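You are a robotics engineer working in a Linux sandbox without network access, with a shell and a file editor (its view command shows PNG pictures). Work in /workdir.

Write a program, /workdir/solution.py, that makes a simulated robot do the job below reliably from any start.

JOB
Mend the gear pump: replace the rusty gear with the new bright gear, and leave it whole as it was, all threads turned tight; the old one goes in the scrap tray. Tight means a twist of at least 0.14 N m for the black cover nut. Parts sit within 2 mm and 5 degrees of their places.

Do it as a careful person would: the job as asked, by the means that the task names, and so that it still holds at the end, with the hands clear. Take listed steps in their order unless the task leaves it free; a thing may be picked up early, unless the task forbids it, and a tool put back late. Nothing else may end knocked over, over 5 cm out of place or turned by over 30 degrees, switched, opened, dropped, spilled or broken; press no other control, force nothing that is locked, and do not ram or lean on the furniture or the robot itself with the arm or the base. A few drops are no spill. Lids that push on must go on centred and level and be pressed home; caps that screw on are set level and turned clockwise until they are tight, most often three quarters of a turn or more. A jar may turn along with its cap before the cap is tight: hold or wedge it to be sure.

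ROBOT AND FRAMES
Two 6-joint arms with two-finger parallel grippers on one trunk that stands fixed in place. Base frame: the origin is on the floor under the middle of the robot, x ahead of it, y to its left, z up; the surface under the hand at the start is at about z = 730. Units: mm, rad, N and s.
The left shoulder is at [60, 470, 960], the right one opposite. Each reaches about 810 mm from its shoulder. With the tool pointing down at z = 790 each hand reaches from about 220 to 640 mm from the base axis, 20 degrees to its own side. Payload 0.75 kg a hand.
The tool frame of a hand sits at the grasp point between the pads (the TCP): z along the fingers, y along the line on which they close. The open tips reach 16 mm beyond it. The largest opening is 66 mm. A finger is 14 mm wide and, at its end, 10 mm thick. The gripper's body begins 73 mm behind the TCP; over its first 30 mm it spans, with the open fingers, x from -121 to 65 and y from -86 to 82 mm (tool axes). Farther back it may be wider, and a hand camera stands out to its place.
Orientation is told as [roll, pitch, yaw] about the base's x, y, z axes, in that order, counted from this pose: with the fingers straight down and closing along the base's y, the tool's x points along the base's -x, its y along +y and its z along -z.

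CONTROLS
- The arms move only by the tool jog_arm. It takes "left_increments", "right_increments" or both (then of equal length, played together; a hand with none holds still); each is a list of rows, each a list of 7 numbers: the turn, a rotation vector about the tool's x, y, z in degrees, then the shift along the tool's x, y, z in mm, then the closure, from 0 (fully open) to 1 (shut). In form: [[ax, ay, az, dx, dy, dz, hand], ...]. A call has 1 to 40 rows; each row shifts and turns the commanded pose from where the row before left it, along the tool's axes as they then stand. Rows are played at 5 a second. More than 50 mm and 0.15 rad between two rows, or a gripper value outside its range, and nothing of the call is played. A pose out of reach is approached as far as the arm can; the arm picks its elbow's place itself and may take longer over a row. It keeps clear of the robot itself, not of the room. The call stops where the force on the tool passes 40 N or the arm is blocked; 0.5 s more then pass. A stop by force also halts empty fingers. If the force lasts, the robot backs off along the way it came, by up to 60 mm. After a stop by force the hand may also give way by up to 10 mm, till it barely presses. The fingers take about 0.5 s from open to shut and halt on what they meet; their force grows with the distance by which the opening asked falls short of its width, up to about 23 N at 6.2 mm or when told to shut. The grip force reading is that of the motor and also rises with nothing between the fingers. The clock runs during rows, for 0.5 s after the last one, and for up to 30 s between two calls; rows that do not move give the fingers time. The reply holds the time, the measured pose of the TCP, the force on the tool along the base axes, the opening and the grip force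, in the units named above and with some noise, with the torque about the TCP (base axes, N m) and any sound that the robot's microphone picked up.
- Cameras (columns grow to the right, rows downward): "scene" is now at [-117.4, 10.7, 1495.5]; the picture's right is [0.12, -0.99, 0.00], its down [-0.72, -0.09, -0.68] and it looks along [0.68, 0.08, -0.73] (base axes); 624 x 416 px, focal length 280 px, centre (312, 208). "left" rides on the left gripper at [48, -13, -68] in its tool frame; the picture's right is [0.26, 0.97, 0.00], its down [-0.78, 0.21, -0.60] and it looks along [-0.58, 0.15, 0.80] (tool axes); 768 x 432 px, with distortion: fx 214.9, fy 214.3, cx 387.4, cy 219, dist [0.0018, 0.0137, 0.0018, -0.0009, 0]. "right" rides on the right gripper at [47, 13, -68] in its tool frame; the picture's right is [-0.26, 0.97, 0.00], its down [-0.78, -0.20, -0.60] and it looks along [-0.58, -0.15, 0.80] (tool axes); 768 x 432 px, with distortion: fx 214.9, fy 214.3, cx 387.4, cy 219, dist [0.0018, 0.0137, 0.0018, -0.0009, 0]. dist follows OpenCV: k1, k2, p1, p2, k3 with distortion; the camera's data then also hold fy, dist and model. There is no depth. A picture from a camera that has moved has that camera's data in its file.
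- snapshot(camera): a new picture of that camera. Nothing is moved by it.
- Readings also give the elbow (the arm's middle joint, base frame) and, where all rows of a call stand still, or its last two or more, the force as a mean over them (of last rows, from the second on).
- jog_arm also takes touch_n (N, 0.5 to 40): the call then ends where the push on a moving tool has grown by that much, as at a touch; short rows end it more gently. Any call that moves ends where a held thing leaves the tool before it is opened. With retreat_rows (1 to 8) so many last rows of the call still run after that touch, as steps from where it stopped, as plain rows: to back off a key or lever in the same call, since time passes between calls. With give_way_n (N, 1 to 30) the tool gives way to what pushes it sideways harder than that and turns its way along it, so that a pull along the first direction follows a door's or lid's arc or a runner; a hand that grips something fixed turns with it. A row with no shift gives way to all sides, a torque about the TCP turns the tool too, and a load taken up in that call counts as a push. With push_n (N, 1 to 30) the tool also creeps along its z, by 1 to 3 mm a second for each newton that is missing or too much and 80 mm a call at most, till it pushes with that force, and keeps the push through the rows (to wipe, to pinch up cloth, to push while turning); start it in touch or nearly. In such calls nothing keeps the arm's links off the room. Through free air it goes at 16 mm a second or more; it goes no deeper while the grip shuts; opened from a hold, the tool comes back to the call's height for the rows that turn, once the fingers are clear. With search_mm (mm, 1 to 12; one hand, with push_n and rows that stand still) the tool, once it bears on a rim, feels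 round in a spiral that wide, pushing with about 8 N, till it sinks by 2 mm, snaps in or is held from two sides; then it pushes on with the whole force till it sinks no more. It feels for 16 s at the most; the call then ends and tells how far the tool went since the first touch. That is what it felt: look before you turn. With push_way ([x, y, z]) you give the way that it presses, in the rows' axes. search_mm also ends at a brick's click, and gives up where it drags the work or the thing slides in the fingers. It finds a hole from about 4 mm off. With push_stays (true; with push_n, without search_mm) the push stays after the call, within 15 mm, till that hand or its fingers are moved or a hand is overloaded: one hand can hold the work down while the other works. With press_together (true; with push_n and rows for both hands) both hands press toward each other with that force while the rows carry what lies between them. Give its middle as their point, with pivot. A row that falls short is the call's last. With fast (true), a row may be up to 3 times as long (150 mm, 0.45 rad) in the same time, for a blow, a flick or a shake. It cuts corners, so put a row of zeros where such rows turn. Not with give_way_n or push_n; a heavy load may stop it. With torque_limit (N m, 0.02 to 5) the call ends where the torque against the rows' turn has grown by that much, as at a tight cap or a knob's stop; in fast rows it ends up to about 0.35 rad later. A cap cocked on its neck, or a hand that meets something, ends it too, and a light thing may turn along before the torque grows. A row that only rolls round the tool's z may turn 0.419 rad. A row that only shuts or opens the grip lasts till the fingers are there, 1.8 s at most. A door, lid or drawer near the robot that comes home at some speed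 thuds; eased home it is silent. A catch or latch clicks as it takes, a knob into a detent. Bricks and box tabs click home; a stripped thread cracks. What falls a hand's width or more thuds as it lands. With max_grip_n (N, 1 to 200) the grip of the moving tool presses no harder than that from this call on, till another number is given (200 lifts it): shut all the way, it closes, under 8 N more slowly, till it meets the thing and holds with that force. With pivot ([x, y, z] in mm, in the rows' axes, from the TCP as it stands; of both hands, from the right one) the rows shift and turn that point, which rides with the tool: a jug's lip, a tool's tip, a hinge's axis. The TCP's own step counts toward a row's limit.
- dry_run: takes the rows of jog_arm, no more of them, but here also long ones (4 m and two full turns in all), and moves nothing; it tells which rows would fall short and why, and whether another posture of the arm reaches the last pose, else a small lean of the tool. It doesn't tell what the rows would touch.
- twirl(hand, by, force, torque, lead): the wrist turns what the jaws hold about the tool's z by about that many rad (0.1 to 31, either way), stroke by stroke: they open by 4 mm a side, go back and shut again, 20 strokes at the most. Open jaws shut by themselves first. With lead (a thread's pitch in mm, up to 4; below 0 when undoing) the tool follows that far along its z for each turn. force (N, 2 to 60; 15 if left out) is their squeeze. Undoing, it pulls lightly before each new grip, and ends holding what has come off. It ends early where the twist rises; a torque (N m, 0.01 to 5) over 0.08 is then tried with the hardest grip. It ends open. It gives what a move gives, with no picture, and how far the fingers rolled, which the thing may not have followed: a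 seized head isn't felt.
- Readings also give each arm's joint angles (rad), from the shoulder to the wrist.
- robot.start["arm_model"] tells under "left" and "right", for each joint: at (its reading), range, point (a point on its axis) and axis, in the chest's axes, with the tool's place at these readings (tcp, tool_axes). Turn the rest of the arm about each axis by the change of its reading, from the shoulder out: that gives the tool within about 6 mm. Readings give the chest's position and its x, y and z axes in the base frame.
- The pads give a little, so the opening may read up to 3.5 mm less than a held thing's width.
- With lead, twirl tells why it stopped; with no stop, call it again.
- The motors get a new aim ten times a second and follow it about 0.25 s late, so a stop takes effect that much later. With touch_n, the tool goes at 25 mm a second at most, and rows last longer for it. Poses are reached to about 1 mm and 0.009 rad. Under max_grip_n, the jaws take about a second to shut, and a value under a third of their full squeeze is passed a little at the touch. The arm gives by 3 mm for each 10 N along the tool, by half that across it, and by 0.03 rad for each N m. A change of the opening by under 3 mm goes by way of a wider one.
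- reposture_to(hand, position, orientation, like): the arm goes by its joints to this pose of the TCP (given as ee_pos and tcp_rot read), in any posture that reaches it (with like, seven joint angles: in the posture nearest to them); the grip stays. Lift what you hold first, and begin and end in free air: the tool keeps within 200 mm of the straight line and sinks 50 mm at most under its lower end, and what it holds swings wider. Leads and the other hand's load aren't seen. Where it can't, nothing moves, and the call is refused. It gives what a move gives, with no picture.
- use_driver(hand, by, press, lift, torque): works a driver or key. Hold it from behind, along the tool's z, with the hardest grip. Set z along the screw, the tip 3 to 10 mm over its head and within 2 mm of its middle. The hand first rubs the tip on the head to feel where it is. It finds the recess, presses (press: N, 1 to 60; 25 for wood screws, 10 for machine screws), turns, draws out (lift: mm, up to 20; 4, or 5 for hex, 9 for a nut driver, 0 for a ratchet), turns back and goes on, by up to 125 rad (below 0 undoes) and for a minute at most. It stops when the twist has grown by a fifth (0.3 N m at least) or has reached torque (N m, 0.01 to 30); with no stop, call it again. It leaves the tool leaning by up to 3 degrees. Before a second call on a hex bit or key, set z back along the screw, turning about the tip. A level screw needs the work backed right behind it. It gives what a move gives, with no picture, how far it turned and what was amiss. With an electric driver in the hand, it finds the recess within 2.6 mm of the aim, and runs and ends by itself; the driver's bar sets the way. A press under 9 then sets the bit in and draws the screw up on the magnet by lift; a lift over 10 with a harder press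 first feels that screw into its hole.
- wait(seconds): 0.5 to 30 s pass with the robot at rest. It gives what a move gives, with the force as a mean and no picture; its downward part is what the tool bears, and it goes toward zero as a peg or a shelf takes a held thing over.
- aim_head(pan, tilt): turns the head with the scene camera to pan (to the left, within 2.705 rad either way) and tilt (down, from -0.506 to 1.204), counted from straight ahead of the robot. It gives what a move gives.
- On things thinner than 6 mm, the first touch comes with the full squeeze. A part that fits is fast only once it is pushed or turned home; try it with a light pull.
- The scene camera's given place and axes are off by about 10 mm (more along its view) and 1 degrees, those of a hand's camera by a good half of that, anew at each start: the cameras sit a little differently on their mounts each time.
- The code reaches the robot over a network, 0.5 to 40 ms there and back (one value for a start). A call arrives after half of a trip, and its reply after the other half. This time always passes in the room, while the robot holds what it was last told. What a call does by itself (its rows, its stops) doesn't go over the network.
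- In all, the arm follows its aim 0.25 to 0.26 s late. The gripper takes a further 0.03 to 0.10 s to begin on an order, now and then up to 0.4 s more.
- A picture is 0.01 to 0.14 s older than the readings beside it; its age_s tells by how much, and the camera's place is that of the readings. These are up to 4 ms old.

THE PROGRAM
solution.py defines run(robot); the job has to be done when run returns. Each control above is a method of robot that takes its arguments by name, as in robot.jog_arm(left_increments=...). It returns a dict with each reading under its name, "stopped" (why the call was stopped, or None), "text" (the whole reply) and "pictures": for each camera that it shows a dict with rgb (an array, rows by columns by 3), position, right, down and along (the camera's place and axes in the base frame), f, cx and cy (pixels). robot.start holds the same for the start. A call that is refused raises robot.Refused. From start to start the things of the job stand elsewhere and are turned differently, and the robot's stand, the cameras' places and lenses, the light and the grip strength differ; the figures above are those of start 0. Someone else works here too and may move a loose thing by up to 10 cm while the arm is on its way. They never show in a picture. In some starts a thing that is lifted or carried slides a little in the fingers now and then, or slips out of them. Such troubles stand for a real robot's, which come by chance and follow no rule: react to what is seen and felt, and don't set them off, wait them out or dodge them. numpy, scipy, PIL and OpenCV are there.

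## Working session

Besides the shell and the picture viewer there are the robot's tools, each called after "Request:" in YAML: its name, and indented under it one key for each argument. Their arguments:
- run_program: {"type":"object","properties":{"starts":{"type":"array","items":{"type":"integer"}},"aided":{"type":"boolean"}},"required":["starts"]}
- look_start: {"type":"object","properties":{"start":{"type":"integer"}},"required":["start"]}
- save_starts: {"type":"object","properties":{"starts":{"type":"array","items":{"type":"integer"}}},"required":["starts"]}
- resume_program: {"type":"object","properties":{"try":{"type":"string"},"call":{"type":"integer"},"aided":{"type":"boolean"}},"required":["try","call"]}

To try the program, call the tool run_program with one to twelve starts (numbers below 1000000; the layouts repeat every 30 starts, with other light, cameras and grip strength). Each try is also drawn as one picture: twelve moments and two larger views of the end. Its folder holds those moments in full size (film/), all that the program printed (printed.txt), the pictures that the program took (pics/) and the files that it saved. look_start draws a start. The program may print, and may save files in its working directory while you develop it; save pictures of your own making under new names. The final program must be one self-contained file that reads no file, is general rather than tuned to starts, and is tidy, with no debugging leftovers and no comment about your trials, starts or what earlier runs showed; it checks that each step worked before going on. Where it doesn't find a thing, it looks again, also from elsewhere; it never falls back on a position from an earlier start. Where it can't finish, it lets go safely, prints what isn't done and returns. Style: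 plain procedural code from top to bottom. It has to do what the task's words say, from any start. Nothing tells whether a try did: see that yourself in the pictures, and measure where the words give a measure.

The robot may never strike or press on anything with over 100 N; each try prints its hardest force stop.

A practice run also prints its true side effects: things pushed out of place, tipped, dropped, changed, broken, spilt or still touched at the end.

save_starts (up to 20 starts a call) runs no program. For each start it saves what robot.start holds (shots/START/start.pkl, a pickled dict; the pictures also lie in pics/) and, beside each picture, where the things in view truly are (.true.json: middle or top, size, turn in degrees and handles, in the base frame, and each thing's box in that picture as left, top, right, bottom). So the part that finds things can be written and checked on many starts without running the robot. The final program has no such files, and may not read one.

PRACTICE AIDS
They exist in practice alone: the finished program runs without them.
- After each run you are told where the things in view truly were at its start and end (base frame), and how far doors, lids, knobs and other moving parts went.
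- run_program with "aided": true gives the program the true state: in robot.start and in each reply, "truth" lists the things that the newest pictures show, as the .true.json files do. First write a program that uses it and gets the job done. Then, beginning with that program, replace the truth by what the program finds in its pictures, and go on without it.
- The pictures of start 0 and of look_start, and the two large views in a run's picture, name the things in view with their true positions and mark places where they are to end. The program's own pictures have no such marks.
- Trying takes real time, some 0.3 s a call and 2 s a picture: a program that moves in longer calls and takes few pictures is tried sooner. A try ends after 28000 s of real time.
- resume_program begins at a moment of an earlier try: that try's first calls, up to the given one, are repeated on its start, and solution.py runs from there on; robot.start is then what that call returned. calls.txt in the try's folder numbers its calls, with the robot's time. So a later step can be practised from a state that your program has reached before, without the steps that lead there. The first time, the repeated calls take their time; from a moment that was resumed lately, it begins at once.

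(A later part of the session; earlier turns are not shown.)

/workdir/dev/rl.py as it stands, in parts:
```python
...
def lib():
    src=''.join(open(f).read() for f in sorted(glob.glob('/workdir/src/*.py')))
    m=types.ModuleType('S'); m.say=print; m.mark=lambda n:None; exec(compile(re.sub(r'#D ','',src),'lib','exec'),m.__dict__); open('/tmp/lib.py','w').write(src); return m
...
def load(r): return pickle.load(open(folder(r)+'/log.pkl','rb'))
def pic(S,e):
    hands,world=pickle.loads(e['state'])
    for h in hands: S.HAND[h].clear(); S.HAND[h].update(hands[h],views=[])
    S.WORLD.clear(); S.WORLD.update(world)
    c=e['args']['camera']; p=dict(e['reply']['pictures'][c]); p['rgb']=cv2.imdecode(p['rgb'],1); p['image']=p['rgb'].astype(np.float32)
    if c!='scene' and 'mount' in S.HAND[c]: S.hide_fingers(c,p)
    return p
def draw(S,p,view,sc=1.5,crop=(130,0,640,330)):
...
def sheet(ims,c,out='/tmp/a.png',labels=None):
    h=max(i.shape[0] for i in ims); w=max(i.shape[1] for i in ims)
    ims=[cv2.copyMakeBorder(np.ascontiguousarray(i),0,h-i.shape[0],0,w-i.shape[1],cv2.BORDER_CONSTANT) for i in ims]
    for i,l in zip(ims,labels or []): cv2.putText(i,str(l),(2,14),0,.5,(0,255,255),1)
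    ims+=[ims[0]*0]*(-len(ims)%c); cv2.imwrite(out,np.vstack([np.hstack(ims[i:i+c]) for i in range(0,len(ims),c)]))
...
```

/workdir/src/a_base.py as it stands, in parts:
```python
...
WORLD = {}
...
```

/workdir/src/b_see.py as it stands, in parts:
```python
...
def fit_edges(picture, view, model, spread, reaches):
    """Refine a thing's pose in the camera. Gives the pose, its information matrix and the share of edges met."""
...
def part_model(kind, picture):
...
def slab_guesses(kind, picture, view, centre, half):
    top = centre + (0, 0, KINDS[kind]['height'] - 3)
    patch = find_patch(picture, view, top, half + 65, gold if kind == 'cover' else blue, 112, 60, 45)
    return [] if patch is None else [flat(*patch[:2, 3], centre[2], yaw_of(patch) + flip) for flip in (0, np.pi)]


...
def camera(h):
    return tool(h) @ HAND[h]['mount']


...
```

```bash
cd /workdir; grep -vE "view |fingers|turned" runs/021_start1/notes.txt | cut -c1-190 | head -130
```

```text
46: tray [325.     7.   751.19   0.     0.     0.  ] []
46: carton [ 406.75 -143.6   744.19    0.      0.    -77.01] ['[-18, -215, -37] y-78 t0']
48: sight new gear [(-93, array([ -35.65, -229.51,  -29.49,   11.82])), (-59, array([ -33.53, -231.82,  -40.58,   11.59]))] ['[-18, -215, -13] y-78 t0']
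50: sight new gear [(-98, array([ -44.69, -235.86,  -29.41,   12.43]))] ['[-18, -215, -13] y-78 t0']
53: sight new gear [(-96, array([ -37.85, -233.  ,  -30.01,   11.57])), (-85, array([ -35.51, -233.23,  -35.87,   11.55]))] ['[-18, -215, -13] y-78 t0']
55: sight new gear [(-99, array([ -44.71, -235.42,  -29.05,   12.29]))] ['[-18, -215, -13] y-78 t0']
69: at grip new gear [-0.71  0.16 -0.39 -0.38  0.43  0.25] [ -43.99 -235.58   -6.65    5.66  -20.67   29.68]
72: load new gear 0.99 [-1.5   0.83  1.12] [ 8.76  0.44 16.83]
74: load new gear 0.99 [ 0.05 -0.13 -0.04] [ 8.59  0.41 16.97]
76: load new gear 1.0 [0.27 0.25 0.02] [ 8.72  0.3  16.96]
84: load new gear 0.99 [0.03 0.01 0.04] [ 8.75  0.31 16.93]
84: set down new gear [0.45 2.18 2.26]
88: MARK ready
133: load first nut 0.95 [-0.45  0.16 -0.05] [-1.28  0.26 16.25]
135: load first nut 0.95 [-0.18  0.14 -0.05] [-1.69  0.3  16.83]
145: load first nut 0.95 [-0.36  0.25 -0.11] [-1.85  0.35 17.13]
145: set down first nut [ 1.6  -1.1  -0.66]
188: load second nut 0.85 [-0.36  0.63 -0.14] [ 0.08  0.29 16.54]
190: load second nut 0.85 [-0.37 -0.07 -0.25] [-0.36  0.38 17.02]
202: load second nut 0.85 [-0.16 -0.06 -0.08] [-0.33  0.34 17.05]
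202: set down second nut [-0.64  0.19 -1.06]
254: load third nut 0.9 [-0.92  0.3  -0.02] [ 0.3   0.28 18.66]
256: load third nut 0.8 [-0.62 -0.13 -0.28] [-0.25  0.39 19.49]
268: load third nut 0.9 [-0.42  0.24 -0.04] [-0.22  0.42 19.43]
268: set down third nut [ 0.74 -2.11 -1.77]
271: MARK nuts_off
273: sight cover [(-73, array([ 0.75,  0.93, 26.69, -0.21])), (-64, array([  0.85,   0.92,  26.62, 179.64]))] ['[0, 0, 37] y-90 t0']
275: sight cover [(-82, array([ 0.11, -0.37, 27.84, -0.04])), (-65, array([  0.12,  -0.49,  27.82, 180.  ]))] ['[0, 0, 37] y-90 t0']
284: at grip cover [ 0.37  0.01 -0.46 -0.2  -0.07 -0.12] [ -0.26  -3.38  46.3    0.1    0.21 -89.92]
287: load cover 0.81 [-0.15  0.04 -0.01] [ 3.37  0.03 18.46]
289: load cover 0.96 [-0.07 -0.12  0.01] [ 3.29  0.07 18.64]
291: load cover 0.95 [-0.01  0.14 -0.01] [ 3.33  0.05 18.52]
303: load cover 0.94 [-0.03  0.12  0.01] [ 3.39  0.07 18.49]
303: set down cover [-1.23  0.73 -1.07]
308: sight housing [] ['[0, 0, 15] y-90 t0']
310: sight housing [(-81, array([1.1 , 0.15, 1.33, 0.09]))] ['[0, 0, 15] y-90 t0']
312: sight housing [(-81, array([ 0.34,  0.46,  0.09, -0.1 ]))] ['[0, 0, 15] y-90 t0']
331: at grip housing [-0.34  1.09 -0.5  -0.    0.31  0.12] [  0.68  -3.63  22.6    0.25  -0.24 -90.22]
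334: load housing 0.84 [-0.26  0.13 -0.17] [ 4.04  0.04 23.96]
336: load housing 0.86 [-0.02 -0.01 -0.04] [ 4.12  0.05 23.93]
338: load housing 0.91 [ 0.12  0.06 -0.  ] [ 4.11  0.04 23.91]
351: load housing 0.9 [ 0.02 -0.04  0.03] [ 4.09  0.06 23.93]
351: set down housing [-0.19  0.86  0.47]
354: MARK open
358: sight old gear [(-97, array([  0.37, -16.62,  -1.07,  17.8 ]))] ['[0, -17, 15] y-72 t0']
360: sight old gear [(-95, array([  0.73, -17.61,   0.28,  18.03]))] ['[0, -17, 15] y-72 t0']
378: at grip old gear [ 2.09  0.08  1.37 -0.22 -0.22 -0.32] [ -1.36 -17.68  20.91  -0.     0.35 -89.65]
381: load old gear 0.96 [-0.18 -0.08 -0.35] [ 1.47  0.23 22.07]
383: load old gear 0.88 [ 0.02 -0.24  0.03] [ 1.15  0.28 22.29]
385: load old gear 0.97 [0.01 0.02 0.02] [ 1.39  0.27 22.02]
397: load old gear 0.99 [0.04 0.11 0.02] [ 1.43  0.25 22.04]
397: set down old gear [-0.08 -1.02 -0.51]
401: scrapped ['[-94, -64, -29] y17 t0'] ['[-97, -63, -33] y90 t0']
401: MARK scrapped
403: sight new gear [(-96, array([-137.86,   64.11,  -47.21,    1.52]))] ['[0, 15, 15] y-90 t0', '[-138, 64, -33] y-52 t0']
405: sight new gear [(-99, array([-137.26,   64.04,  -48.31,    1.44]))] ['[0, 15, 15] y-90 t0', '[-138, 64, -33] y-52 t0']
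420: at grip new gear [-0.68 -0.11 -0.44  0.23  0.02  0.2 ] [-136.58   64.15  -25.88   -0.14   -0.22 -106.76]
423: load new gear 0.94 [-0.29 -0.07 -0.29] [-0.86  0.31 22.07]
425: load new gear 0.92 [-0.24  0.06 -0.12] [-0.77  0.42 21.99]
427: load new gear 0.94 [ 0.39 -0.23  0.22] [-0.75  0.13 21.91]
447: lowered new gear (0, 0, 0) [ 0.24 -0.04  0.02 -0.19  0.09 -0.16] [ 2.3 -2.  10.3]
448: load new gear 0.97 [-0.17  0.29 -0.1 ] [-0.37  0.19 21.64]
449:    height 0.29 ['[0, 15, 15] y-90 t0', '[0, -17, 15] y-36 t0']
453: sight new gear [(-92, array([  0.54, -16.35,  -0.22,  17.7 ]))] ['[0, 15, 15] y-90 t0', '[0, -17, 15] y-36 t0']
453: MARK gear_in
455: sight housing [(-94, array([-61.05, 160.13, -46.91,  90.  ])), (-67, array([-61.04, 160.1 , -46.77, -90.03]))] ['[-61, 159, -33] y0 t0']
457: sight housing [(-93, array([-60.56, 159.97, -46.74,  89.88])), (-72, array([-59.92, 159.97, -46.84, -90.16]))] ['[-61, 159, -33] y0 t0']
471: at grip housing [ 0.78 -0.99  1.28  0.02 -0.09  0.24] [-58.34 160.95 -26.02  -0.02   0.09  -0.36]
474: load housing 0.88 [-0.14 -0.17 -0.02] [ 2.43  0.16 20.75]
476: load housing 0.82 [0.1  0.06 0.02] [ 2.49  0.14 20.69]
478: load housing 0.9 [ 0.11 -0.11 -0.03] [ 2.61  0.1  20.71]
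501: lowered housing (0, 0, 0) [ 0.83 -0.49  1.6  -0.3  -0.11 -0.05] [ 2.2 -1.   6.4]
502: load housing 0.74 [0.   0.07 0.02] [ 2.64  0.07 20.71]
503:    height 1.05 ['[0, -1, 15] y-90 t0']
507: sight housing [(-82, array([ 0.38, -0.68,  0.79, -0.05])), (-65, array([  0.43,  -1.14,   0.76, 179.98]))] ['[0, -1, 15] y-90 t0']
507: MARK housing_on
509: sight cover [(-99, array([-115.21,  249.34,  -47.9 ,   89.8 ])), (-73, array([-115.17,  249.38,  -47.82,  -90.18]))] ['[-116, 249, -40] y0 t0']
511: sight cover [(-97, array([-115.54,  249.87,  -48.  ,   89.73])), (-70, array([-115.52,  249.91,  -48.  ,  -90.25]))] ['[-116, 249, -40] y0 t0']
522: at grip cover [ 0.62 -0.82  0.17  0.07  0.03 -0.45] [-113.17  250.68  -30.18   -0.07   -0.03    0.18]
525: load cover 0.92 [-0.4  -0.22  0.  ] [ 2.5   0.14 17.8 ]
527: load cover 0.95 [ 0.03 -0.05  0.01] [ 2.45  0.15 17.86]
529: load cover 0.9 [ 0.09 -0.07  0.03] [ 2.41  0.12 17.96]
540: lowered cover (0, 0, 0) [ 1.81 -0.73 22.28  0.04  0.23 -0.1 ] [ 1.1 -0.8  3.3]
541: load cover 0.91 [-0.07  0.07  0.  ] [ 2.47  0.13 17.87]
542:    height 22.58 ['[1, -1, 59] y-90 t0']
556: lowered cover (0, 0, 0) [ 0.69  0.05 -0.45 -0.12  0.08  0.37] [ 1.5 -2.3 10.2]
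557: load cover 0.78 [ 0.07  0.16 -0.06] [ 2.49  0.09 17.79]
558:    height 0.7 ['[0, -1, 37] y-90 t0']
562: sight cover [(-80, array([ 0.85, -0.2 , 28.69,  0.45])), (-65, array([   0.87,   -0.13,   28.72, -179.6 ]))] ['[0, -1, 37] y-90 t0']
562: MARK cover_on
564: sight first nut [(-100, array([-103.56,   88.86,  -47.51,    0.14])), (-100, array([-103.57,   88.86,  -47.5 ,   60.  ])), (-100, array([-103.57,   88.86,  -47.48,    0.19]))] ['[-104, 
566: sight first nut [(-100, array([-103.83,   88.84,  -48.06,    0.86])), (-100, array([-103.83,   88.83,  -48.05,   60.84])), (-100, array([-103.84,   88.84,  -48.05,    0.83]))] ['[-104, 
575: at grip first nut [ 0.63 -0.48 -0.79  0.23 -0.13 -0.15] [-104.46   89.32  -29.26   -0.23    0.13    1.  ]
578: load first nut 0.9 [-0.33  0.08 -0.24] [-1.38  0.33 19.02]
580: load first nut 0.9 [-0.2   0.11 -0.38] [-1.47  0.39 19.1 ]
583: load first nut 0.9 [-0.62  0.33 -0.21] [-1.21  0.4  18.76]
593: nut on stud [-0.05 -0.11 50.75] [-1.4  1.3 13.6]
594: first turn [   1.45   45.74   69.25    1.22    1.72 -172.58] [ 0.1 -0.6 -2. ] 12.1
603: run down 569.46 12.1 [  0.33  45.9   63.95  -0.17  -0.15 158.29] 0.04 None
605: run down 869.46 12.0 [  0.59  45.38  65.24  -0.33   0.05 158.25] 0.02 None
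607: run down 1169.46 12.4 [  0.65  45.32  64.96  -0.4    0.1  158.31] 0.05 None
609: run down 1469.46 11.9 [  0.62  45.35  64.42  -0.47   0.14 158.71] 0.06 None
611: run down 1769.46 12.3 [  0.17  45.8   63.4   -0.2   -0.04 159.23] 0.06 None
613: run down 2069.46 12.0 [  0.48  45.49  62.35  -0.4    0.1  159.63] 0.01 None
615: run down 2369.46 12.3 [  1.1   45.77  62.9   -0.31   0.23 160.71] 0.11 None
617: run down 2669.46 12.4 [  0.78  45.44  62.9   -0.44   0.05 161.21] -0.02 None
619: run down 2969.46 12.4 [  0.49  45.73  62.9   -0.31  -0.04 161.78] -0.04 None
621: run down 3269.46 12.3 [  0.45  45.51  63.41  -0.34   0.07 162.32] -0.07 None
623: run down 3569.46 12.3 [  0.08  45.88  62.9   -0.14  -0.08 163.12] -0.04 None
625: run down 3869.46 12.9 [  0.58  45.64  63.41  -0.38   0.02 164.19] -0.03 None
627: run down 4169.46 12.7 [  0.53  46.33  62.9   -0.05   0.05 165.18] -0.03 None
629: run down 4469.46 12.8 [  0.53  45.42  63.45  -0.27   0.04 166.62] 0.04 None
631: run down 4769.46 13.1 [  0.93  45.93  63.95  -0.18   0.16 168.1 ] 0.02 None
633: run down 5069.46 13.4 [  0.73  45.62  63.45  -0.08   0.29 169.75] 0.06 None
636: Traceback (most recent call last):
  File "solution.py", line 1570, in run
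    main(robot)
    ~~~~^^^^^^^
  File "solution.py", line 1589, in main
    def main(robot): job(robot)
                     ~~~^^^^^^^
  File "solution.py", line 1538, in job
    mend()
    ~~~~^^
  File "solution.py", line 1533, in mend
    fit_nut(name, stud)
    ~~~~~~~^^^^^^^^^^^^
  File "solution.py", line 1388, in fit_nut
    raise Trouble('the %s does not get tight' % name)
<run_path>.Trouble: the first nut does not get tight
```

```bash
cd /workdir; grep -vE "view |fingers|turned" runs/021_start2/notes.txt | cut -c1-190 | sed -n 3,70p; python - <<'E'
import sys; sys.path.insert(0,'dev'); import rl
for s in (9,4):
    for e in rl.load(f'021_start{s}'):
        r=e['reply']
        if r.get('stopped') and 'torque grew' not in r['stopped']: print(s,e['n'],e['stack'][-6:-1],r['stopped'][:90],r['left_ft_force'],r['right_ft_force'])
E
```

```text
48: sight new gear [(-95, array([  13.86, -155.23,  -25.8 ,   34.48]))] ['[19, -151, -13] y-92 t0']
50: sight new gear [(-97, array([  13.27, -157.64,  -24.55,   34.43]))] ['[19, -151, -13] y-92 t0']
62: at grip new gear [ 1.64  1.63  1.55  0.36 -0.13  0.16] [  11.65 -159.3    -4.1    -0.28    0.28   52.27]
65: load new gear 0.94 [ 0.13  0.01 -0.11] [-2.63 -0.45 21.63]
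67: load new gear 0.92 [-0.19 -0.07 -0.05] [-2.62 -0.32 21.61]
69: load new gear 0.89 [ 0.35 -0.34 -0.18] [-2.96 -0.57 21.91]
81: load new gear 0.93 [0.01 1.03 0.24] [-1.92 -0.38 21.14]
81: set down new gear [0.71 0.08 2.82]
85: MARK ready
131: load first nut 0.85 [-0.27 -0.6  -0.04] [-0.89  0.28 16.33]
133: load first nut 0.85 [-0.2  -0.17 -0.09] [-1.28  0.43 16.87]
145: load first nut 0.85 [-0.25  0.08 -0.27] [-1.31  0.42 16.96]
145: set down first nut [-1.21  1.   -0.79]
197: load second nut 0.85 [-0.5  -0.55  0.06] [-0.63  0.34 16.5 ]
199: load second nut 0.75 [-0.38 -0.29 -0.05] [-1.21  0.46 17.28]
210: load second nut 0.85 [-0.3   0.09 -0.18] [-1.24  0.46 17.32]
210: set down second nut [-0.33  0.52 -0.25]
256: load third nut 0.85 [-0.81 -0.15  0.11] [-1.23  0.36 17.39]
258: load third nut 0.85 [ 0.07 -0.31 -0.44] [-1.66  0.45 17.89]
267: load third nut 0.85 [-0.08 -0.02 -0.28] [-1.71  0.44 18.02]
267: set down third nut [ 2.02 -1.41 -1.15]
270: MARK nuts_off
272: sight cover [(-76, array([-0.13, -0.81, 28.8 , -0.28])), (-64, array([ -0.01,  -0.92,  28.64, 179.71]))] ['[0, 0, 37] y-90 t0']
274: sight cover [(-79, array([-0.04,  0.66, 28.49, -0.12])), (-67, array([ -0.02,   0.69,  28.35, 179.93]))] ['[0, 0, 37] y-90 t0']
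285: at grip cover [ 1.03 -1.31  1.49 -0.52 -0.13  0.05] [ -1.09  -1.05  45.     0.3    0.52 -90.17]
288: load cover 0.78 [0.13 0.36 0.07] [ 1.3  -0.1  16.55]
290: load cover 0.92 [-0.16 -0.12  0.06] [ 1.34 -0.04 16.63]
292: load cover 0.94 [-0.07  0.04 -0.07] [ 1.17  0.03 16.74]
304: load cover 0.94 [-0.25  0.51  0.06] [ 1.23  0.05 16.64]
304: set down cover [1.1  0.33 1.19]
309: sight housing [] ['[0, 0, 15] y-90 t0']
311: sight housing [(-76, array([ 0.52, -0.18,  2.01, -0.06]))] ['[0, 0, 15] y-90 t0']
313: sight housing [] ['[0, 0, 15] y-90 t0']
315: sight housing [] ['[0, 0, 15] y-90 t0']
317: sight housing [(-77, array([-0.87, -0.2 ,  1.37, -0.1 ]))] ['[0, 0, 15] y-90 t0']
319: sight housing [] ['[0, 0, 15] y-90 t0']
321: sight housing [] ['[0, 0, 15] y-90 t0']
323: sight housing [(-68, array([ 0.12, -0.07,  1.78, -0.1 ]))] ['[0, 0, 15] y-90 t0']
325: sight housing [] ['[0, 0, 15] y-90 t0']
327: sight housing [] ['[0, 0, 15] y-90 t0']
329: sight housing [(-79, array([-0.49, -1.07,  1.87, -0.14]))] ['[0, 0, 15] y-90 t0']
331: sight housing [] ['[0, 0, 15] y-90 t0']
333: sight housing [] ['[0, 0, 15] y-90 t0']
335: sight housing [(-75, array([-0.07,  0.19,  2.04, -0.12]))] ['[0, 0, 15] y-90 t0']
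337: sight housing [] ['[0, 0, 15] y-90 t0']
339: sight housing [] ['[0, 0, 15] y-90 t0']
341: sight housing [(-80, array([-0.13, -0.19,  1.34, -0.13]))] ['[0, 0, 15] y-90 t0']
343: sight housing [] ['[0, 0, 15] y-90 t0']
345: sight housing [] ['[0, 0, 15] y-90 t0']
347: sight housing [(-82, array([-0.6 , -0.52,  1.83, -0.12])), (-60, array([  -0.64,   -0.6 ,    1.97, -179.98]))] ['[0, 0, 15] y-90 t0']
349: sight housing [] ['[0, 0, 15] y-90 t0']
351: sight housing [] ['[0, 0, 15] y-90 t0']
353: sight housing [(-67, array([-0.53, -0.24,  1.65, -0.05]))] ['[0, 0, 15] y-90 t0']
355: sight housing [] ['[0, 0, 15] y-90 t0']
355: Traceback (most recent call last):
  File "solution.py", line 1570, in run
    main(robot)
    ~~~~^^^^^^^
  File "solution.py", line 1589, in main
    def main(robot): job(robot)
                     ~~~^^^^^^^
  File "solution.py", line 1538, in job
    mend()
    ~~~~^^
  File "solution.py", line 1520, in mend
    take_off('housing')
    ~~~~~~~~^^^^^^^^^^^
  File "solution.py", line 1405, in take_off
9 597 ['job', 'mend', 'fit_nut', 'screw_home', 'roll'] stopped in row 15 (left hand): the force on the tool passed its limit at 40 N (the reading [-1.7, 0.4, -0.6] [0.3, -0.1, -0.2]
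9 630 ['job', 'mend', 'fit_nut', 'screw_home', 'roll'] stopped in row 18 (left hand): the held thing left the tool; the commanded pose is now the [-4.6, 2.9, -0.4] [0.0, 0.2, 0.3]
9 655 ['mend', 'fit_nut', 'screw_home', 'turn_back', 'roll'] stopped in row 5 (left hand): the force on the tool passed its limit at 40 N (the readings [-7.8, 5.9, 6.0] [-0.3, 0.3, -0.5]
9 657 ['screw_home', 'turn_back', 'settle', 'trim', 'play'] stopped in row 2 (left hand): the force on the tool passed its limit at 49 N (the readings [-5.7, 5.3, 10.0] [0.0, -0.2, 0.6]
9 685 ['job', 'mend', 'fit_nut', 'screw_home', 'roll'] stopped in row 28 (left hand): the held thing left the tool; the commanded pose is now the [3.2, -3.3, -0.1] [-0.2, -0.4, -0.7]
9 870 ['job', 'mend', 'fit_nut', 'screw_home', 'roll'] stopped in row 31 (left hand): the held thing left the tool; the commanded pose is now the [-9.2, 9.0, -1.2] [0.7, 0.5, -0.1]
9 890 ['job', 'mend', 'fit_nut', 'screw_home', 'roll'] stopped in row 30 (left hand): the held thing left the tool; the commanded pose is now the [-9.4, 9.9, -2.5] [-0.9, -0.3, 0.3]
9 900 ['job', 'mend', 'fit_nut', 'screw_home', 'roll'] stopped in row 13 (left hand): the force on the tool passed its limit at 42 N (the reading [5.4, -6.8, 1.7] [-0.4, 0.5, -0.4]
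9 934 ['job', 'mend', 'fit_nut', 'screw_home', 'roll'] stopped in row 14 (left hand): the held thing left the tool; the commanded pose is now the [6.1, -6.6, 1.8] [-0.4, 0.3, 0.2]
4 517 ['fit', 'lower_onto', 'travel', 'glide', 'play'] stopped in row 9 (left hand): the held thing left the tool; the commanded pose is now the  [4.4, -4.1, -1.3] [0.0, -0.3, -0.4]
4 544 ['fit', 'lower_onto', 'travel', 'glide', 'play'] stopped in row 8 (left hand): the held thing left the tool; the commanded pose is now the  [4.9, -3.3, -1.4] [0.2, 0.3, -0.2]
4 761 ['job', 'mend', 'fit_nut', 'screw_home', 'roll'] stopped in row 19 (left hand): the held thing left the tool; the commanded pose is now the [-4.2, 1.7, 1.7] [-0.1, -0.5, -0.8]
4 786 ['mend', 'fit_nut', 'screw_home', 'turn_back', 'roll'] stopped in row 5 (left hand): the force on the tool passed its limit at 47 N (the readings [3.4, 0.3, 0.8] [-1.4, 0.0, -1.1]
4 787 ['screw_home', 'turn_back', 'settle', 'trim', 'play'] stopped in row 2 (left hand): the force on the tool passed its limit at 47 N (the readings [-5.0, 2.1, 7.5] [-0.3, 0.4, 0.0]
4 788 ['job', 'mend', 'fit_nut', 'screw_home', 'roll'] stopped in row 5 (left hand): the force on the tool passed its limit at 43 N (the readings [0.4, 3.7, 2.1] [-0.4, 0.6, 1.1]
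4 813 ['mend', 'fit_nut', 'screw_home', 'turn_back', 'roll'] stopped in row 5 (left hand): the force on the tool passed its limit at 48 N (the readings [0.3, 0.2, 1.2] [-0.6, -0.2, 0.2]
4 814 ['screw_home', 'turn_back', 'settle', 'trim', 'play'] stopped in row 2 (left hand): the force on the tool passed its limit at 47 N (the readings [0.2, -0.7, 2.8] [0.2, 0.4, -0.6]
4 815 ['job', 'mend', 'fit_nut', 'screw_home', 'roll'] stopped in row 5 (left hand): the force on the tool passed its limit at 44 N (the readings [-1.8, 3.4, 4.6] [0.3, 0.8, 0.0]
4 840 ['mend', 'fit_nut', 'screw_home', 'turn_back', 'roll'] stopped in row 5 (left hand): the force on the tool passed its limit at 45 N (the readings [1.2, -0.2, 0.3] [0.0, -0.4, 0.2]
4 842 ['screw_home', 'turn_back', 'settle', 'trim', 'play'] stopped in row 2 (left hand): the force on the tool passed its limit at 53 N (the readings [-2.2, 3.2, 3.4] [-0.1, 0.2, -0.5]
4 844 ['mend', 'fit_nut', 'screw_home', 'turn_back', 'roll'] stopped in row 6 (left hand): the force on the tool passed its limit at 51 N (the readings [0.8, 2.4, -0.6] [-0.5, 1.1, 0.3]
4 852 ['screw_home', 'turn_back', 'settle', 'trim', 'play'] stopped in row 1 (left hand): the arm was blocked (hand on something outside); the command [-0.6, 2.1, -0.9] [0.6, -0.7, -0.2]
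4 1074 ['job', 'mend', 'fit_nut', 'screw_home', 'roll'] stopped in row 17 (left hand): the force on the tool passed its limit at 45 N (the reading [-3.4, 1.7, 4.1] [0.1, 0.7, -0.5]
4 1103 ['job', 'mend', 'fit_nut', 'screw_home', 'roll'] stopped in row 17 (left hand): the force on the tool passed its limit at 47 N (the reading [-7.9, 5.8, 5.7] [0.2, -0.2, 0.0]
4 1128 ['mend', 'fit_nut', 'screw_home', 'turn_back', 'roll'] stopped in row 5 (left hand): the force on the tool passed its limit at 40 N (the readings [3.8, -4.8, 6.2] [-0.4, -0.3, -0.6]
4 1131 ['screw_home', 'turn_back', 'settle', 'trim', 'play'] stopped in row 2 (left hand): the arm was blocked (hand on something outside); the command [-0.8, 0.3, 6.1] [0.1, 0.4, 0.7]
4 1157 ['mend', 'fit_nut', 'screw_home', 'turn_back', 'roll'] stopped in row 5 (left hand): the force on the tool passed its limit at 47 N (the readings [0.5, 0.1, 7.3] [0.4, 0.6, 0.8]
4 1158 ['screw_home', 'turn_back', 'settle', 'trim', 'play'] stopped in row 2 (left hand): the force on the tool passed its limit at 60 N (the readings [-3.9, 3.0, 1.5] [1.0, 0.4, -0.7]
4 1184 ['mend', 'fit_nut', 'screw_home', 'turn_back', 'roll'] stopped in row 5 (left hand): the force on the tool passed its limit at 52 N (the readings [-2.2, 1.3, 1.0] [0.3, 1.0, 0.6]
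4 1186 ['screw_home', 'turn_back', 'settle', 'trim', 'play'] stopped in row 2 (left hand): the force on the tool passed its limit at 48 N (the readings [-5.7, 5.5, -0.8] [0.1, 0.2, -0.1]
4 1203 ['mend', 'fit_nut', 'screw_home', 'turn_back', 'roll'] stopped in row 5 (left hand): the force on the tool passed its limit at 40 N (the readings [-4.7, 5.0, 0.0] [0.6, 0.0, -0.4]
4 1208 ['mend', 'fit_nut', 'screw_home', 'turn_back', 'roll'] stopped in row 6 (left hand): the force on the tool passed its limit at 40 N (the readings [2.9, -1.4, 0.2] [0.0, -0.3, 0.4]
4 1213 ['mend', 'fit_nut', 'screw_home', 'turn_back', 'roll'] stopped in row 13 (left hand): the force on the tool passed its limit at 56 N (the reading [-5.5, 4.3, -3.3] [0.2, -0.3, 0.4]
4 1214 ['screw_home', 'turn_back', 'settle', 'trim', 'play'] stopped in row 2 (left hand): the force on the tool passed its limit at 40 N (the readings [2.9, -2.5, 0.1] [0.1, 0.1, 0.1]
```

```bash
cd /workdir; python dev/rl.py 021_start4 758 790 | cut -c1-175; cat > /tmp/v.py <<'E'
import sys; sys.path.insert(0,'dev'); from rl import *
S=lib(); L={e['n']:e for e in load('021_start2')}; ims=[]
for n in (309,313):
    p=pic(S,L[n]); view=S.inv(S.camera('left')); P=S.WORLD['pump']
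    print(S.slab_guesses('housing',p,view,P[:3,3],25))
    seen,_,share=S.fit_edges(p,view@P,S.part_model('housing',p),np.array([4,4,1.5,.004,.004,.08]),(10,6,4,2,2)); print(share); ims.append(draw(S,p,seen,1.5))
sheet(ims,2)
E
python /tmp/v.py
```

```text
758 jog_a roll 18 P [476.4 163.  841.1] [ -0.5   0.1 111.7] F [-1.1, 0.7, -0.7] T [-0.13, -0.11, 0.01] w 22.3 0.1   
759 jog_a roll 31 P [475.6 163.7 841.1] [  0.    0.4 172.4] F [-1.6, 1.8, 0.3] T [0.06, -0.07, 0.03] w 13.6 29.8 {'torque_limit': 0.13}  
760 jog_a roll 18 P [476.1 163.7 841.1] [ -0.3  -0.  112.6] F [0.0, -0.3, 0.0] T [-0.06, -0.04, 0.0] w 21.7 0.2   
761 jog_a roll 31 P [464.1 173.  837.8] [  1.    3.4 -42.8] F [-4.2, 1.7, 1.7] T [-0.03, -0.13, -0.01] w 0.1 23.4 {'torque_limit': 0.13} stopped in row 19 (left hand): the hel
762 jog_a roll 2 P [464.1 173.  837.8] [  1.    3.4 -44. ] F [-0.5, 2.0, 1.1] T [0.1, 0.13, 0.01] w 0.1 23.6   
763 jog_a roll 2 P [463.9 172.8 837.8] [  0.7   3.5 -46.3] F [-4.6, 3.9, -0.1] T [-0.04, -0.1, -0.02] w 0.1 23.2   
764 jog_a roll 2 P [464.5 172.8 837.8] [  0.7   3.4 -48.1] F [-1.0, 1.3, 2.0] T [0.08, 0.13, 0.03] w 0.1 23.1   
765 jog_a roll 2 P [464.5 172.8 837.8] [  0.7   3.4 -50.2] F [-0.6, 0.8, 0.7] T [0.05, 0.09, 0.05] w 0.1 23.9   
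766 jog_a roll 2 P [464.3 172.5 837.8] [  0.5   3.4 -52.2] F [-2.4, 2.3, -0.5] T [-0.03, -0.08, -0.03] w 0.1 23.1   
767 jog_a roll 2 P [464.3 173.  837.2] [  0.6   3.4 -53.9] F [2.2, -1.1, -0.2] T [0.1, 0.14, 0.04] w 0.1 23.8   
768 jog_a roll 2 P [464.7 173.5 837.2] [  0.4   3.5 -56.3] F [-2.5, 2.5, -0.2] T [-0.03, -0.1, -0.03] w 0.1 23.5   
769 jog_a roll 2 P [464.9 173.8 837.2] [  0.4   3.5 -58.2] F [2.3, 0.0, 1.7] T [0.07, 0.12, 0.02] w 0.1 23.5   
770 jog_a roll 2 P [464.9 173.8 836.7] [  0.4   3.4 -59.8] F [3.7, -1.2, 4.5] T [0.07, 0.11, 0.1] w 0.1 23.4   
771 jog_a roll 2 P [464.5 173.6 836.7] [  0.2   3.5 -62.3] F [-2.1, 3.5, -0.8] T [-0.04, -0.12, 0.02] w 0.1 23.4   
772 jog_a roll 2 P [464.9 173.8 836.7] [  0.2   3.5 -63.8] F [1.1, 0.6, 0.9] T [0.07, 0.12, 0.03] w 0.1 23.3   
773 jog_a roll 2 P [464.5 173.6 836.7] [  0.1   3.6 -66.2] F [-3.1, 3.0, -1.2] T [-0.02, -0.12, 0.0] w 0.1 23.5   
774 jog_a roll 2 P [464.7 173.9 836.7] [  0.1   3.6 -67.9] F [-1.5, 1.5, -1.1] T [-0.01, 0.06, 0.04] w 0.1 23.9   
775 jog_a roll 2 P [464.9 174.2 836.7] [  0.2   3.6 -69.9] F [0.4, 0.6, 0.8] T [0.06, 0.08, 0.04] w 0.1 23.8   
776 jog_a roll 2 P [465.2 175.3 836.7] [  0.1   3.7 -72.1] F [-1.3, 4.2, -0.7] T [-0.04, -0.12, -0.01] w 0.1 23.5   
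777 jog_a roll 2 P [465.2 175.3 836.7] [  0.    3.7 -74.5] F [-2.4, 4.1, -0.2] T [-0.01, -0.14, 0.04] w 0.1 23.4   
778 jog_a roll 2 P [465.1 175.4 837.3] [ -0.    3.9 -76.2] F [-4.9, 5.7, -1.2] T [-0.04, -0.1, -0.01] w 0.1 23.7   
779 jog_a roll 2 P [465.2 175.5 837.3] [ -0.    3.9 -78. ] F [-2.5, 3.6, 1.2] T [0.02, 0.0, 0.06] w 0.1 23.1   
780 jog_a roll 2 P [465.2 175.5 837.9] [ -0.1   4.  -80.2] F [-5.2, 4.9, -0.7] T [-0.04, -0.13, -0.04] w 0.1 23.5   
781 jog_a roll 2 P [465.2 175.5 837.3] [ -0.2   3.9 -82. ] F [0.0, 1.7, 1.7] T [-0.02, 0.0, 0.04] w 0.1 23.5   
782 jog_a roll 2 P [465.  175.6 837.3] [ -0.3   4.  -84. ] F [-2.8, 4.9, -3.4] T [-0.03, -0.09, 0.03] w 0.1 22.9   
783 jog_a roll 2 P [465.2 176.  837.3] [ -0.2   4.  -86.1] F [-0.4, 2.4, 3.0] T [0.12, 0.08, 0.02] w 0.1 23.5   
784 jog_a roll 2 P [465.8 176.8 837.3] [ -0.3   4.  -88.1] F [-2.9, 4.6, -0.3] T [-0.03, -0.06, 0.03] w 0.1 23.1   
785 jog_a roll 2 P [465.9 176.9 836.7] [ -0.5   4.  -90.4] F [-2.3, 4.4, 1.0] T [-0.07, 0.0, -0.02] w 0.1 23.7   
786 jog_a roll 12 P [455.9 174.2 838.4] [ -0.5   5.7 -83.7] F [3.4, 0.3, 0.8] T [0.01, -0.27, 0.13] w 19.5 0.9  stopped in row 5 (left hand): the force on the tool passed its 
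787 jog_a play 2 P [456.  174.4 837.5] [ -1.2   5.1 -83.3] F [-5.0, 2.1, 7.5] T [-0.15, -0.16, 0.08] w 19.9 0.0  stopped in row 2 (left hand): the force on the tool passed its
788 jog_a roll 14 P [458.3 173.2 839.1] [ -0.5   4.8 -87.8] F [0.4, 3.7, 2.1] T [-0.15, 0.07, 0.05] w 3.6 0.1 {'torque_limit': 0.13} stopped in row 5 (left hand): the force on
789 jog_a roll 2 P [461.6 174.3 837.6] [ -0.3   4.1 -89.4] F [1.3, -0.2, 5.1] T [0.14, 0.07, 0.0] w 0.0 0.0   ['stops so far: 3, the hardest at 47 N']
790 jog_a roll 2 P [461.6 174.3 837.6] [ -0.4   4.1 -91.2] F [-1.8, 2.6, 1.9] T [-0.05, -0.04, 0.05] w 0.0 0.1   ['stops so far: 3, the hardest at 47 N']
[array([[  1.  ,   0.  ,   0.  , 414.1 ],
       [  0.  ,   1.  ,   0.  ,  62.02],
       [  0.  ,   0.  ,   1.  , 776.27],
       [  0.  ,   0.  ,   0.  ,   1.  ]]), array([[ -1.  ,  -0.  ,   0.  , 414.1 ],
       [  0.  ,  -1.  ,   0.  ,  62.02],
       [  0.  ,   0.  ,   1.  , 776.27],
       [  0.  ,   0.  ,   0.  ,   1.  ]])]
0.8103448275862069
[]
0.7666666666666667
```

View /tmp/a.png

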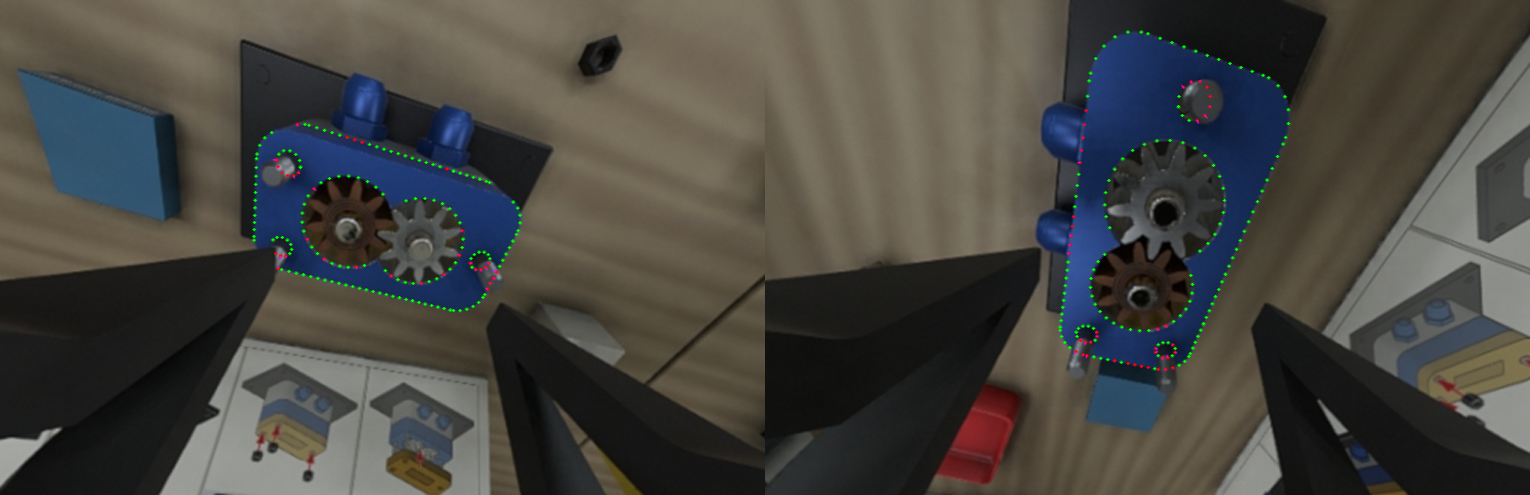

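```bash
cd /workdir; grep -vE "view |fingers|turned|run down|twists" runs/021_start4/notes.txt | cut -c1-170 | awk -F: '$1>=395 && $1<=745' | grep -vE "sight|at grip"; echo; grep -E "turned|nut on|first turn|lowered|height|LOST|MARK" runs/021_start9/notes.txt | cut -c1-150 | tail -n +17
```

```text
398: load old gear 0.99 [-0.04  0.   -0.02] [-0.17  0.04 21.86]
398: set down old gear [-0.3  -0.74 -0.8 ]
423: load old gear 0.94 [-0.27  0.64 -0.17] [ 0.44  0.09 21.08]
425: load old gear 0.96 [-0.07  0.1  -0.02] [ 0.52  0.14 21.04]
427: load old gear 0.97 [ 0.05 -0.83 -0.15] [ 0.    0.17 20.94]
438: load old gear 0.99 [ 0.15  0.   -0.01] [-0.05  0.08 21.02]
438: set down old gear [0.19 0.31 1.08]
442: scrapped ['[103, -292, -29] y59 t0'] ['[100, -288, -33] y-12 t0']
443: MARK scrapped
464: load new gear 0.96 [-0.6   0.52 -0.09] [-1.11  0.57 21.3 ]
466: load new gear 0.93 [ 0.03 -0.14  0.03] [-1.23  0.6  21.39]
468: load new gear 0.92 [-0.03  0.1  -0.54] [-1.27  0.66 23.38]
487: lowered new gear (0, 0, 0) [-0.16  0.26 -0.42  0.02  0.11 -0.1 ] [1.9 0.7 9.9]
488: load new gear 0.95 [ 0.47 -0.19  0.12] [-0.88  0.21 22.84]
489:    height 1.26 ['[0, 16, 15] y-90 t0', '[0, -16, 16] y-72 t1']
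493: MARK gear_in
514: load housing 0.86 [-0.19 -0.01 -0.06] [ 4.1   0.34 22.83]
516: load housing 0.84 [0.01 0.04 0.03] [ 4.12  0.33 22.77]
518: LOST housing [-86.08 120.42  89.74   0.05   1.31 -20.47] ['[-112, 154, -33] y-11 t0']
541: load housing 0.84 [-0.25  0.21 -0.14] [ 2.51  0.15 20.43]
543: load housing 0.85 [-0.05  0.06 -0.02] [ 2.52  0.16 20.38]
545: LOST housing [-92.46 131.13  88.86   0.61   1.25 -24.1 ] ['[-112, 178, -33] y7 t0']
586: load housing 0.82 [-0.27  0.04 -0.06] [ 2.7   0.28 20.69]
588: load housing 0.84 [ 0.05 -0.03 -0.01] [ 2.67  0.23 20.72]
590: load housing 0.82 [ 0.01 -0.01  0.01] [ 2.62  0.22 20.77]
617: lowered housing (0, 0, 0) [ 0.35  0.33  1.15  0.13 -0.28  0.21] [ 1.9 -0.7  9. ]
618: load housing 0.78 [ 0.1  -0.02  0.02] [ 2.77  0.1  20.67]
619:    height 2.36 ['[0, 0, 16] y-90 t0']
623: MARK housing_on
641: load cover 0.97 [-0.11  0.12 -0.05] [ 1.15  0.07 21.23]
643: load cover 0.94 [ 0.13 -0.04 -0.05] [ 1.14  0.08 21.31]
645: load cover 0.96 [ 0.04  0.15 -0.01] [ 1.18 -0.01 21.12]
663: lowered cover (0, 0, 0) [ 0.04  0.04 -0.22  0.05  0.17 -0.13] [ 3.1 -2.8 13.5]
664: load cover 0.85 [ 0.14  0.37 -0.03] [ 1.25 -0.04 21.07]
665:    height -0.23 ['[0, 0, 37] y-90 t0']
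669: MARK cover_on
714: load first nut 0.8 [-0.33  0.11 -0.23] [ 0.3   0.68 17.59]
716: load first nut 0.8 [-0.48  0.18 -0.2 ] [ 0.23  0.76 17.67]
719: load first nut 0.7 [ 1.17 -1.82 -0.22] [-2.14  2.24 23.64]
729: nut on stud [-0.41  1.53 45.1 ] [-3.   1.2  0.2]
730: first turn [  -1.49   45.33   67.44   -0.1    -1.04 -143.44] [ 3.8 -3.2  6.4] 12.3

175: turned 2397.82 12.1 [-16.57 -44.36  73.64  -2.08   0.7  116.45]
209: turned 299.83 12.2 [ 16.16 -42.3   63.92 -10.     2.62 119.49]
211: turned 599.54 12.2 [ 16.08 -42.77  66.09 -10.3    2.81 119.2 ]
213: turned 899.54 12.2 [ 16.56 -43.26  66.73 -10.23   2.78 119.03]
215: turned 1199.54 12.3 [ 16.36 -42.51  64.87 -10.2    2.66 119.3 ]
220: turned 1499.54 11.9 [ 16.   -41.82  65.32  -9.7    2.61 118.89]
225: turned 1799.37 12.1 [ 16.66 -42.48  69.99 -10.37   2.81 119.08]
235: turned 2099.26 12.2 [ 15.9  -42.04  66.81  -9.74   2.54 119.44]
240: turned 2398.74 12.1 [ 16.46 -43.16  69.15 -10.5    2.88 119.3 ]
257: MARK nuts_off
335: MARK open
376: MARK scrapped
427: lowered new gear (0, 0, 0) [  0.67  -0.2    0.46  -0.35  -0.79 -35.82] [ 11.  -11.2   5.5]
429:    height 0.16 ['[0, 16, 15] y-90 t0', '[0, -16, 15] y-72 t0']
433: MARK gear_in
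483: lowered housing (0, 0, 0) [ 0.5   0.03  2.36 -0.72 -0.41 -0.12] [ 6.9 -6.1  2.6]
485:    height 1.24 ['[1, 1, 16] y-90 t1']
489: MARK housing_on
531: lowered cover (0, 0, 0) [ 0.66 -0.21  1.11  0.29  0.66  0.05] [-7.4  6.4  3.8]
533:    height 0.08 ['[1, 0, 37] y-90 t0']
537: MARK cover_on
568: nut on stud [-0.88  0.6  50.67] [ 3.5 -3.6  3.6]
569: first turn [   0.47   45.63   67.8     0.69    1.44 -174.48] [-1.3  2.8  0.3] 12.1
753: nut on stud [ 1.29 -0.02 50.21] [-1.7  1.2  4.9]
754: first turn [-15.72 -43.4   69.77  -5.14   1.35 177.87] [-10.7  10.4  -1.7] 12.1
766: nut on stud [ 0.1   0.37 49.35] [-1.3  2.6  5.4]
767: first turn [-16.33 -43.2   65.77  -1.73   0.77 177.47] [ 6.1 -7.1 10.2] 12.0
```

```bash
cd /workdir; cat > /tmp/v.py <<'E'
import sys; sys.path.insert(0,'dev'); from rl import *
S=lib(); ims=[]
for s in (1,4):
    L=load(f'021_start{s}'); e=[e for e in L if e['name']=='snapshot' and e['args']['camera']=='scene'][-1]
    p=pic(S,e); ims.append(cv2.resize(p['rgb'][130:330,150:450,::-1],None,fx=2.6,fy=2.6,interpolation=cv2.INTER_CUBIC))
L={e['n']:e for e in load('021_start1')}
for n in (385,401,455,583): ims.append(L[n] and pic(S,L[n])['rgb'][:,:,::-1])
sheet(ims,2)
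E
python /tmp/v.py
```

```text
(no output)
```

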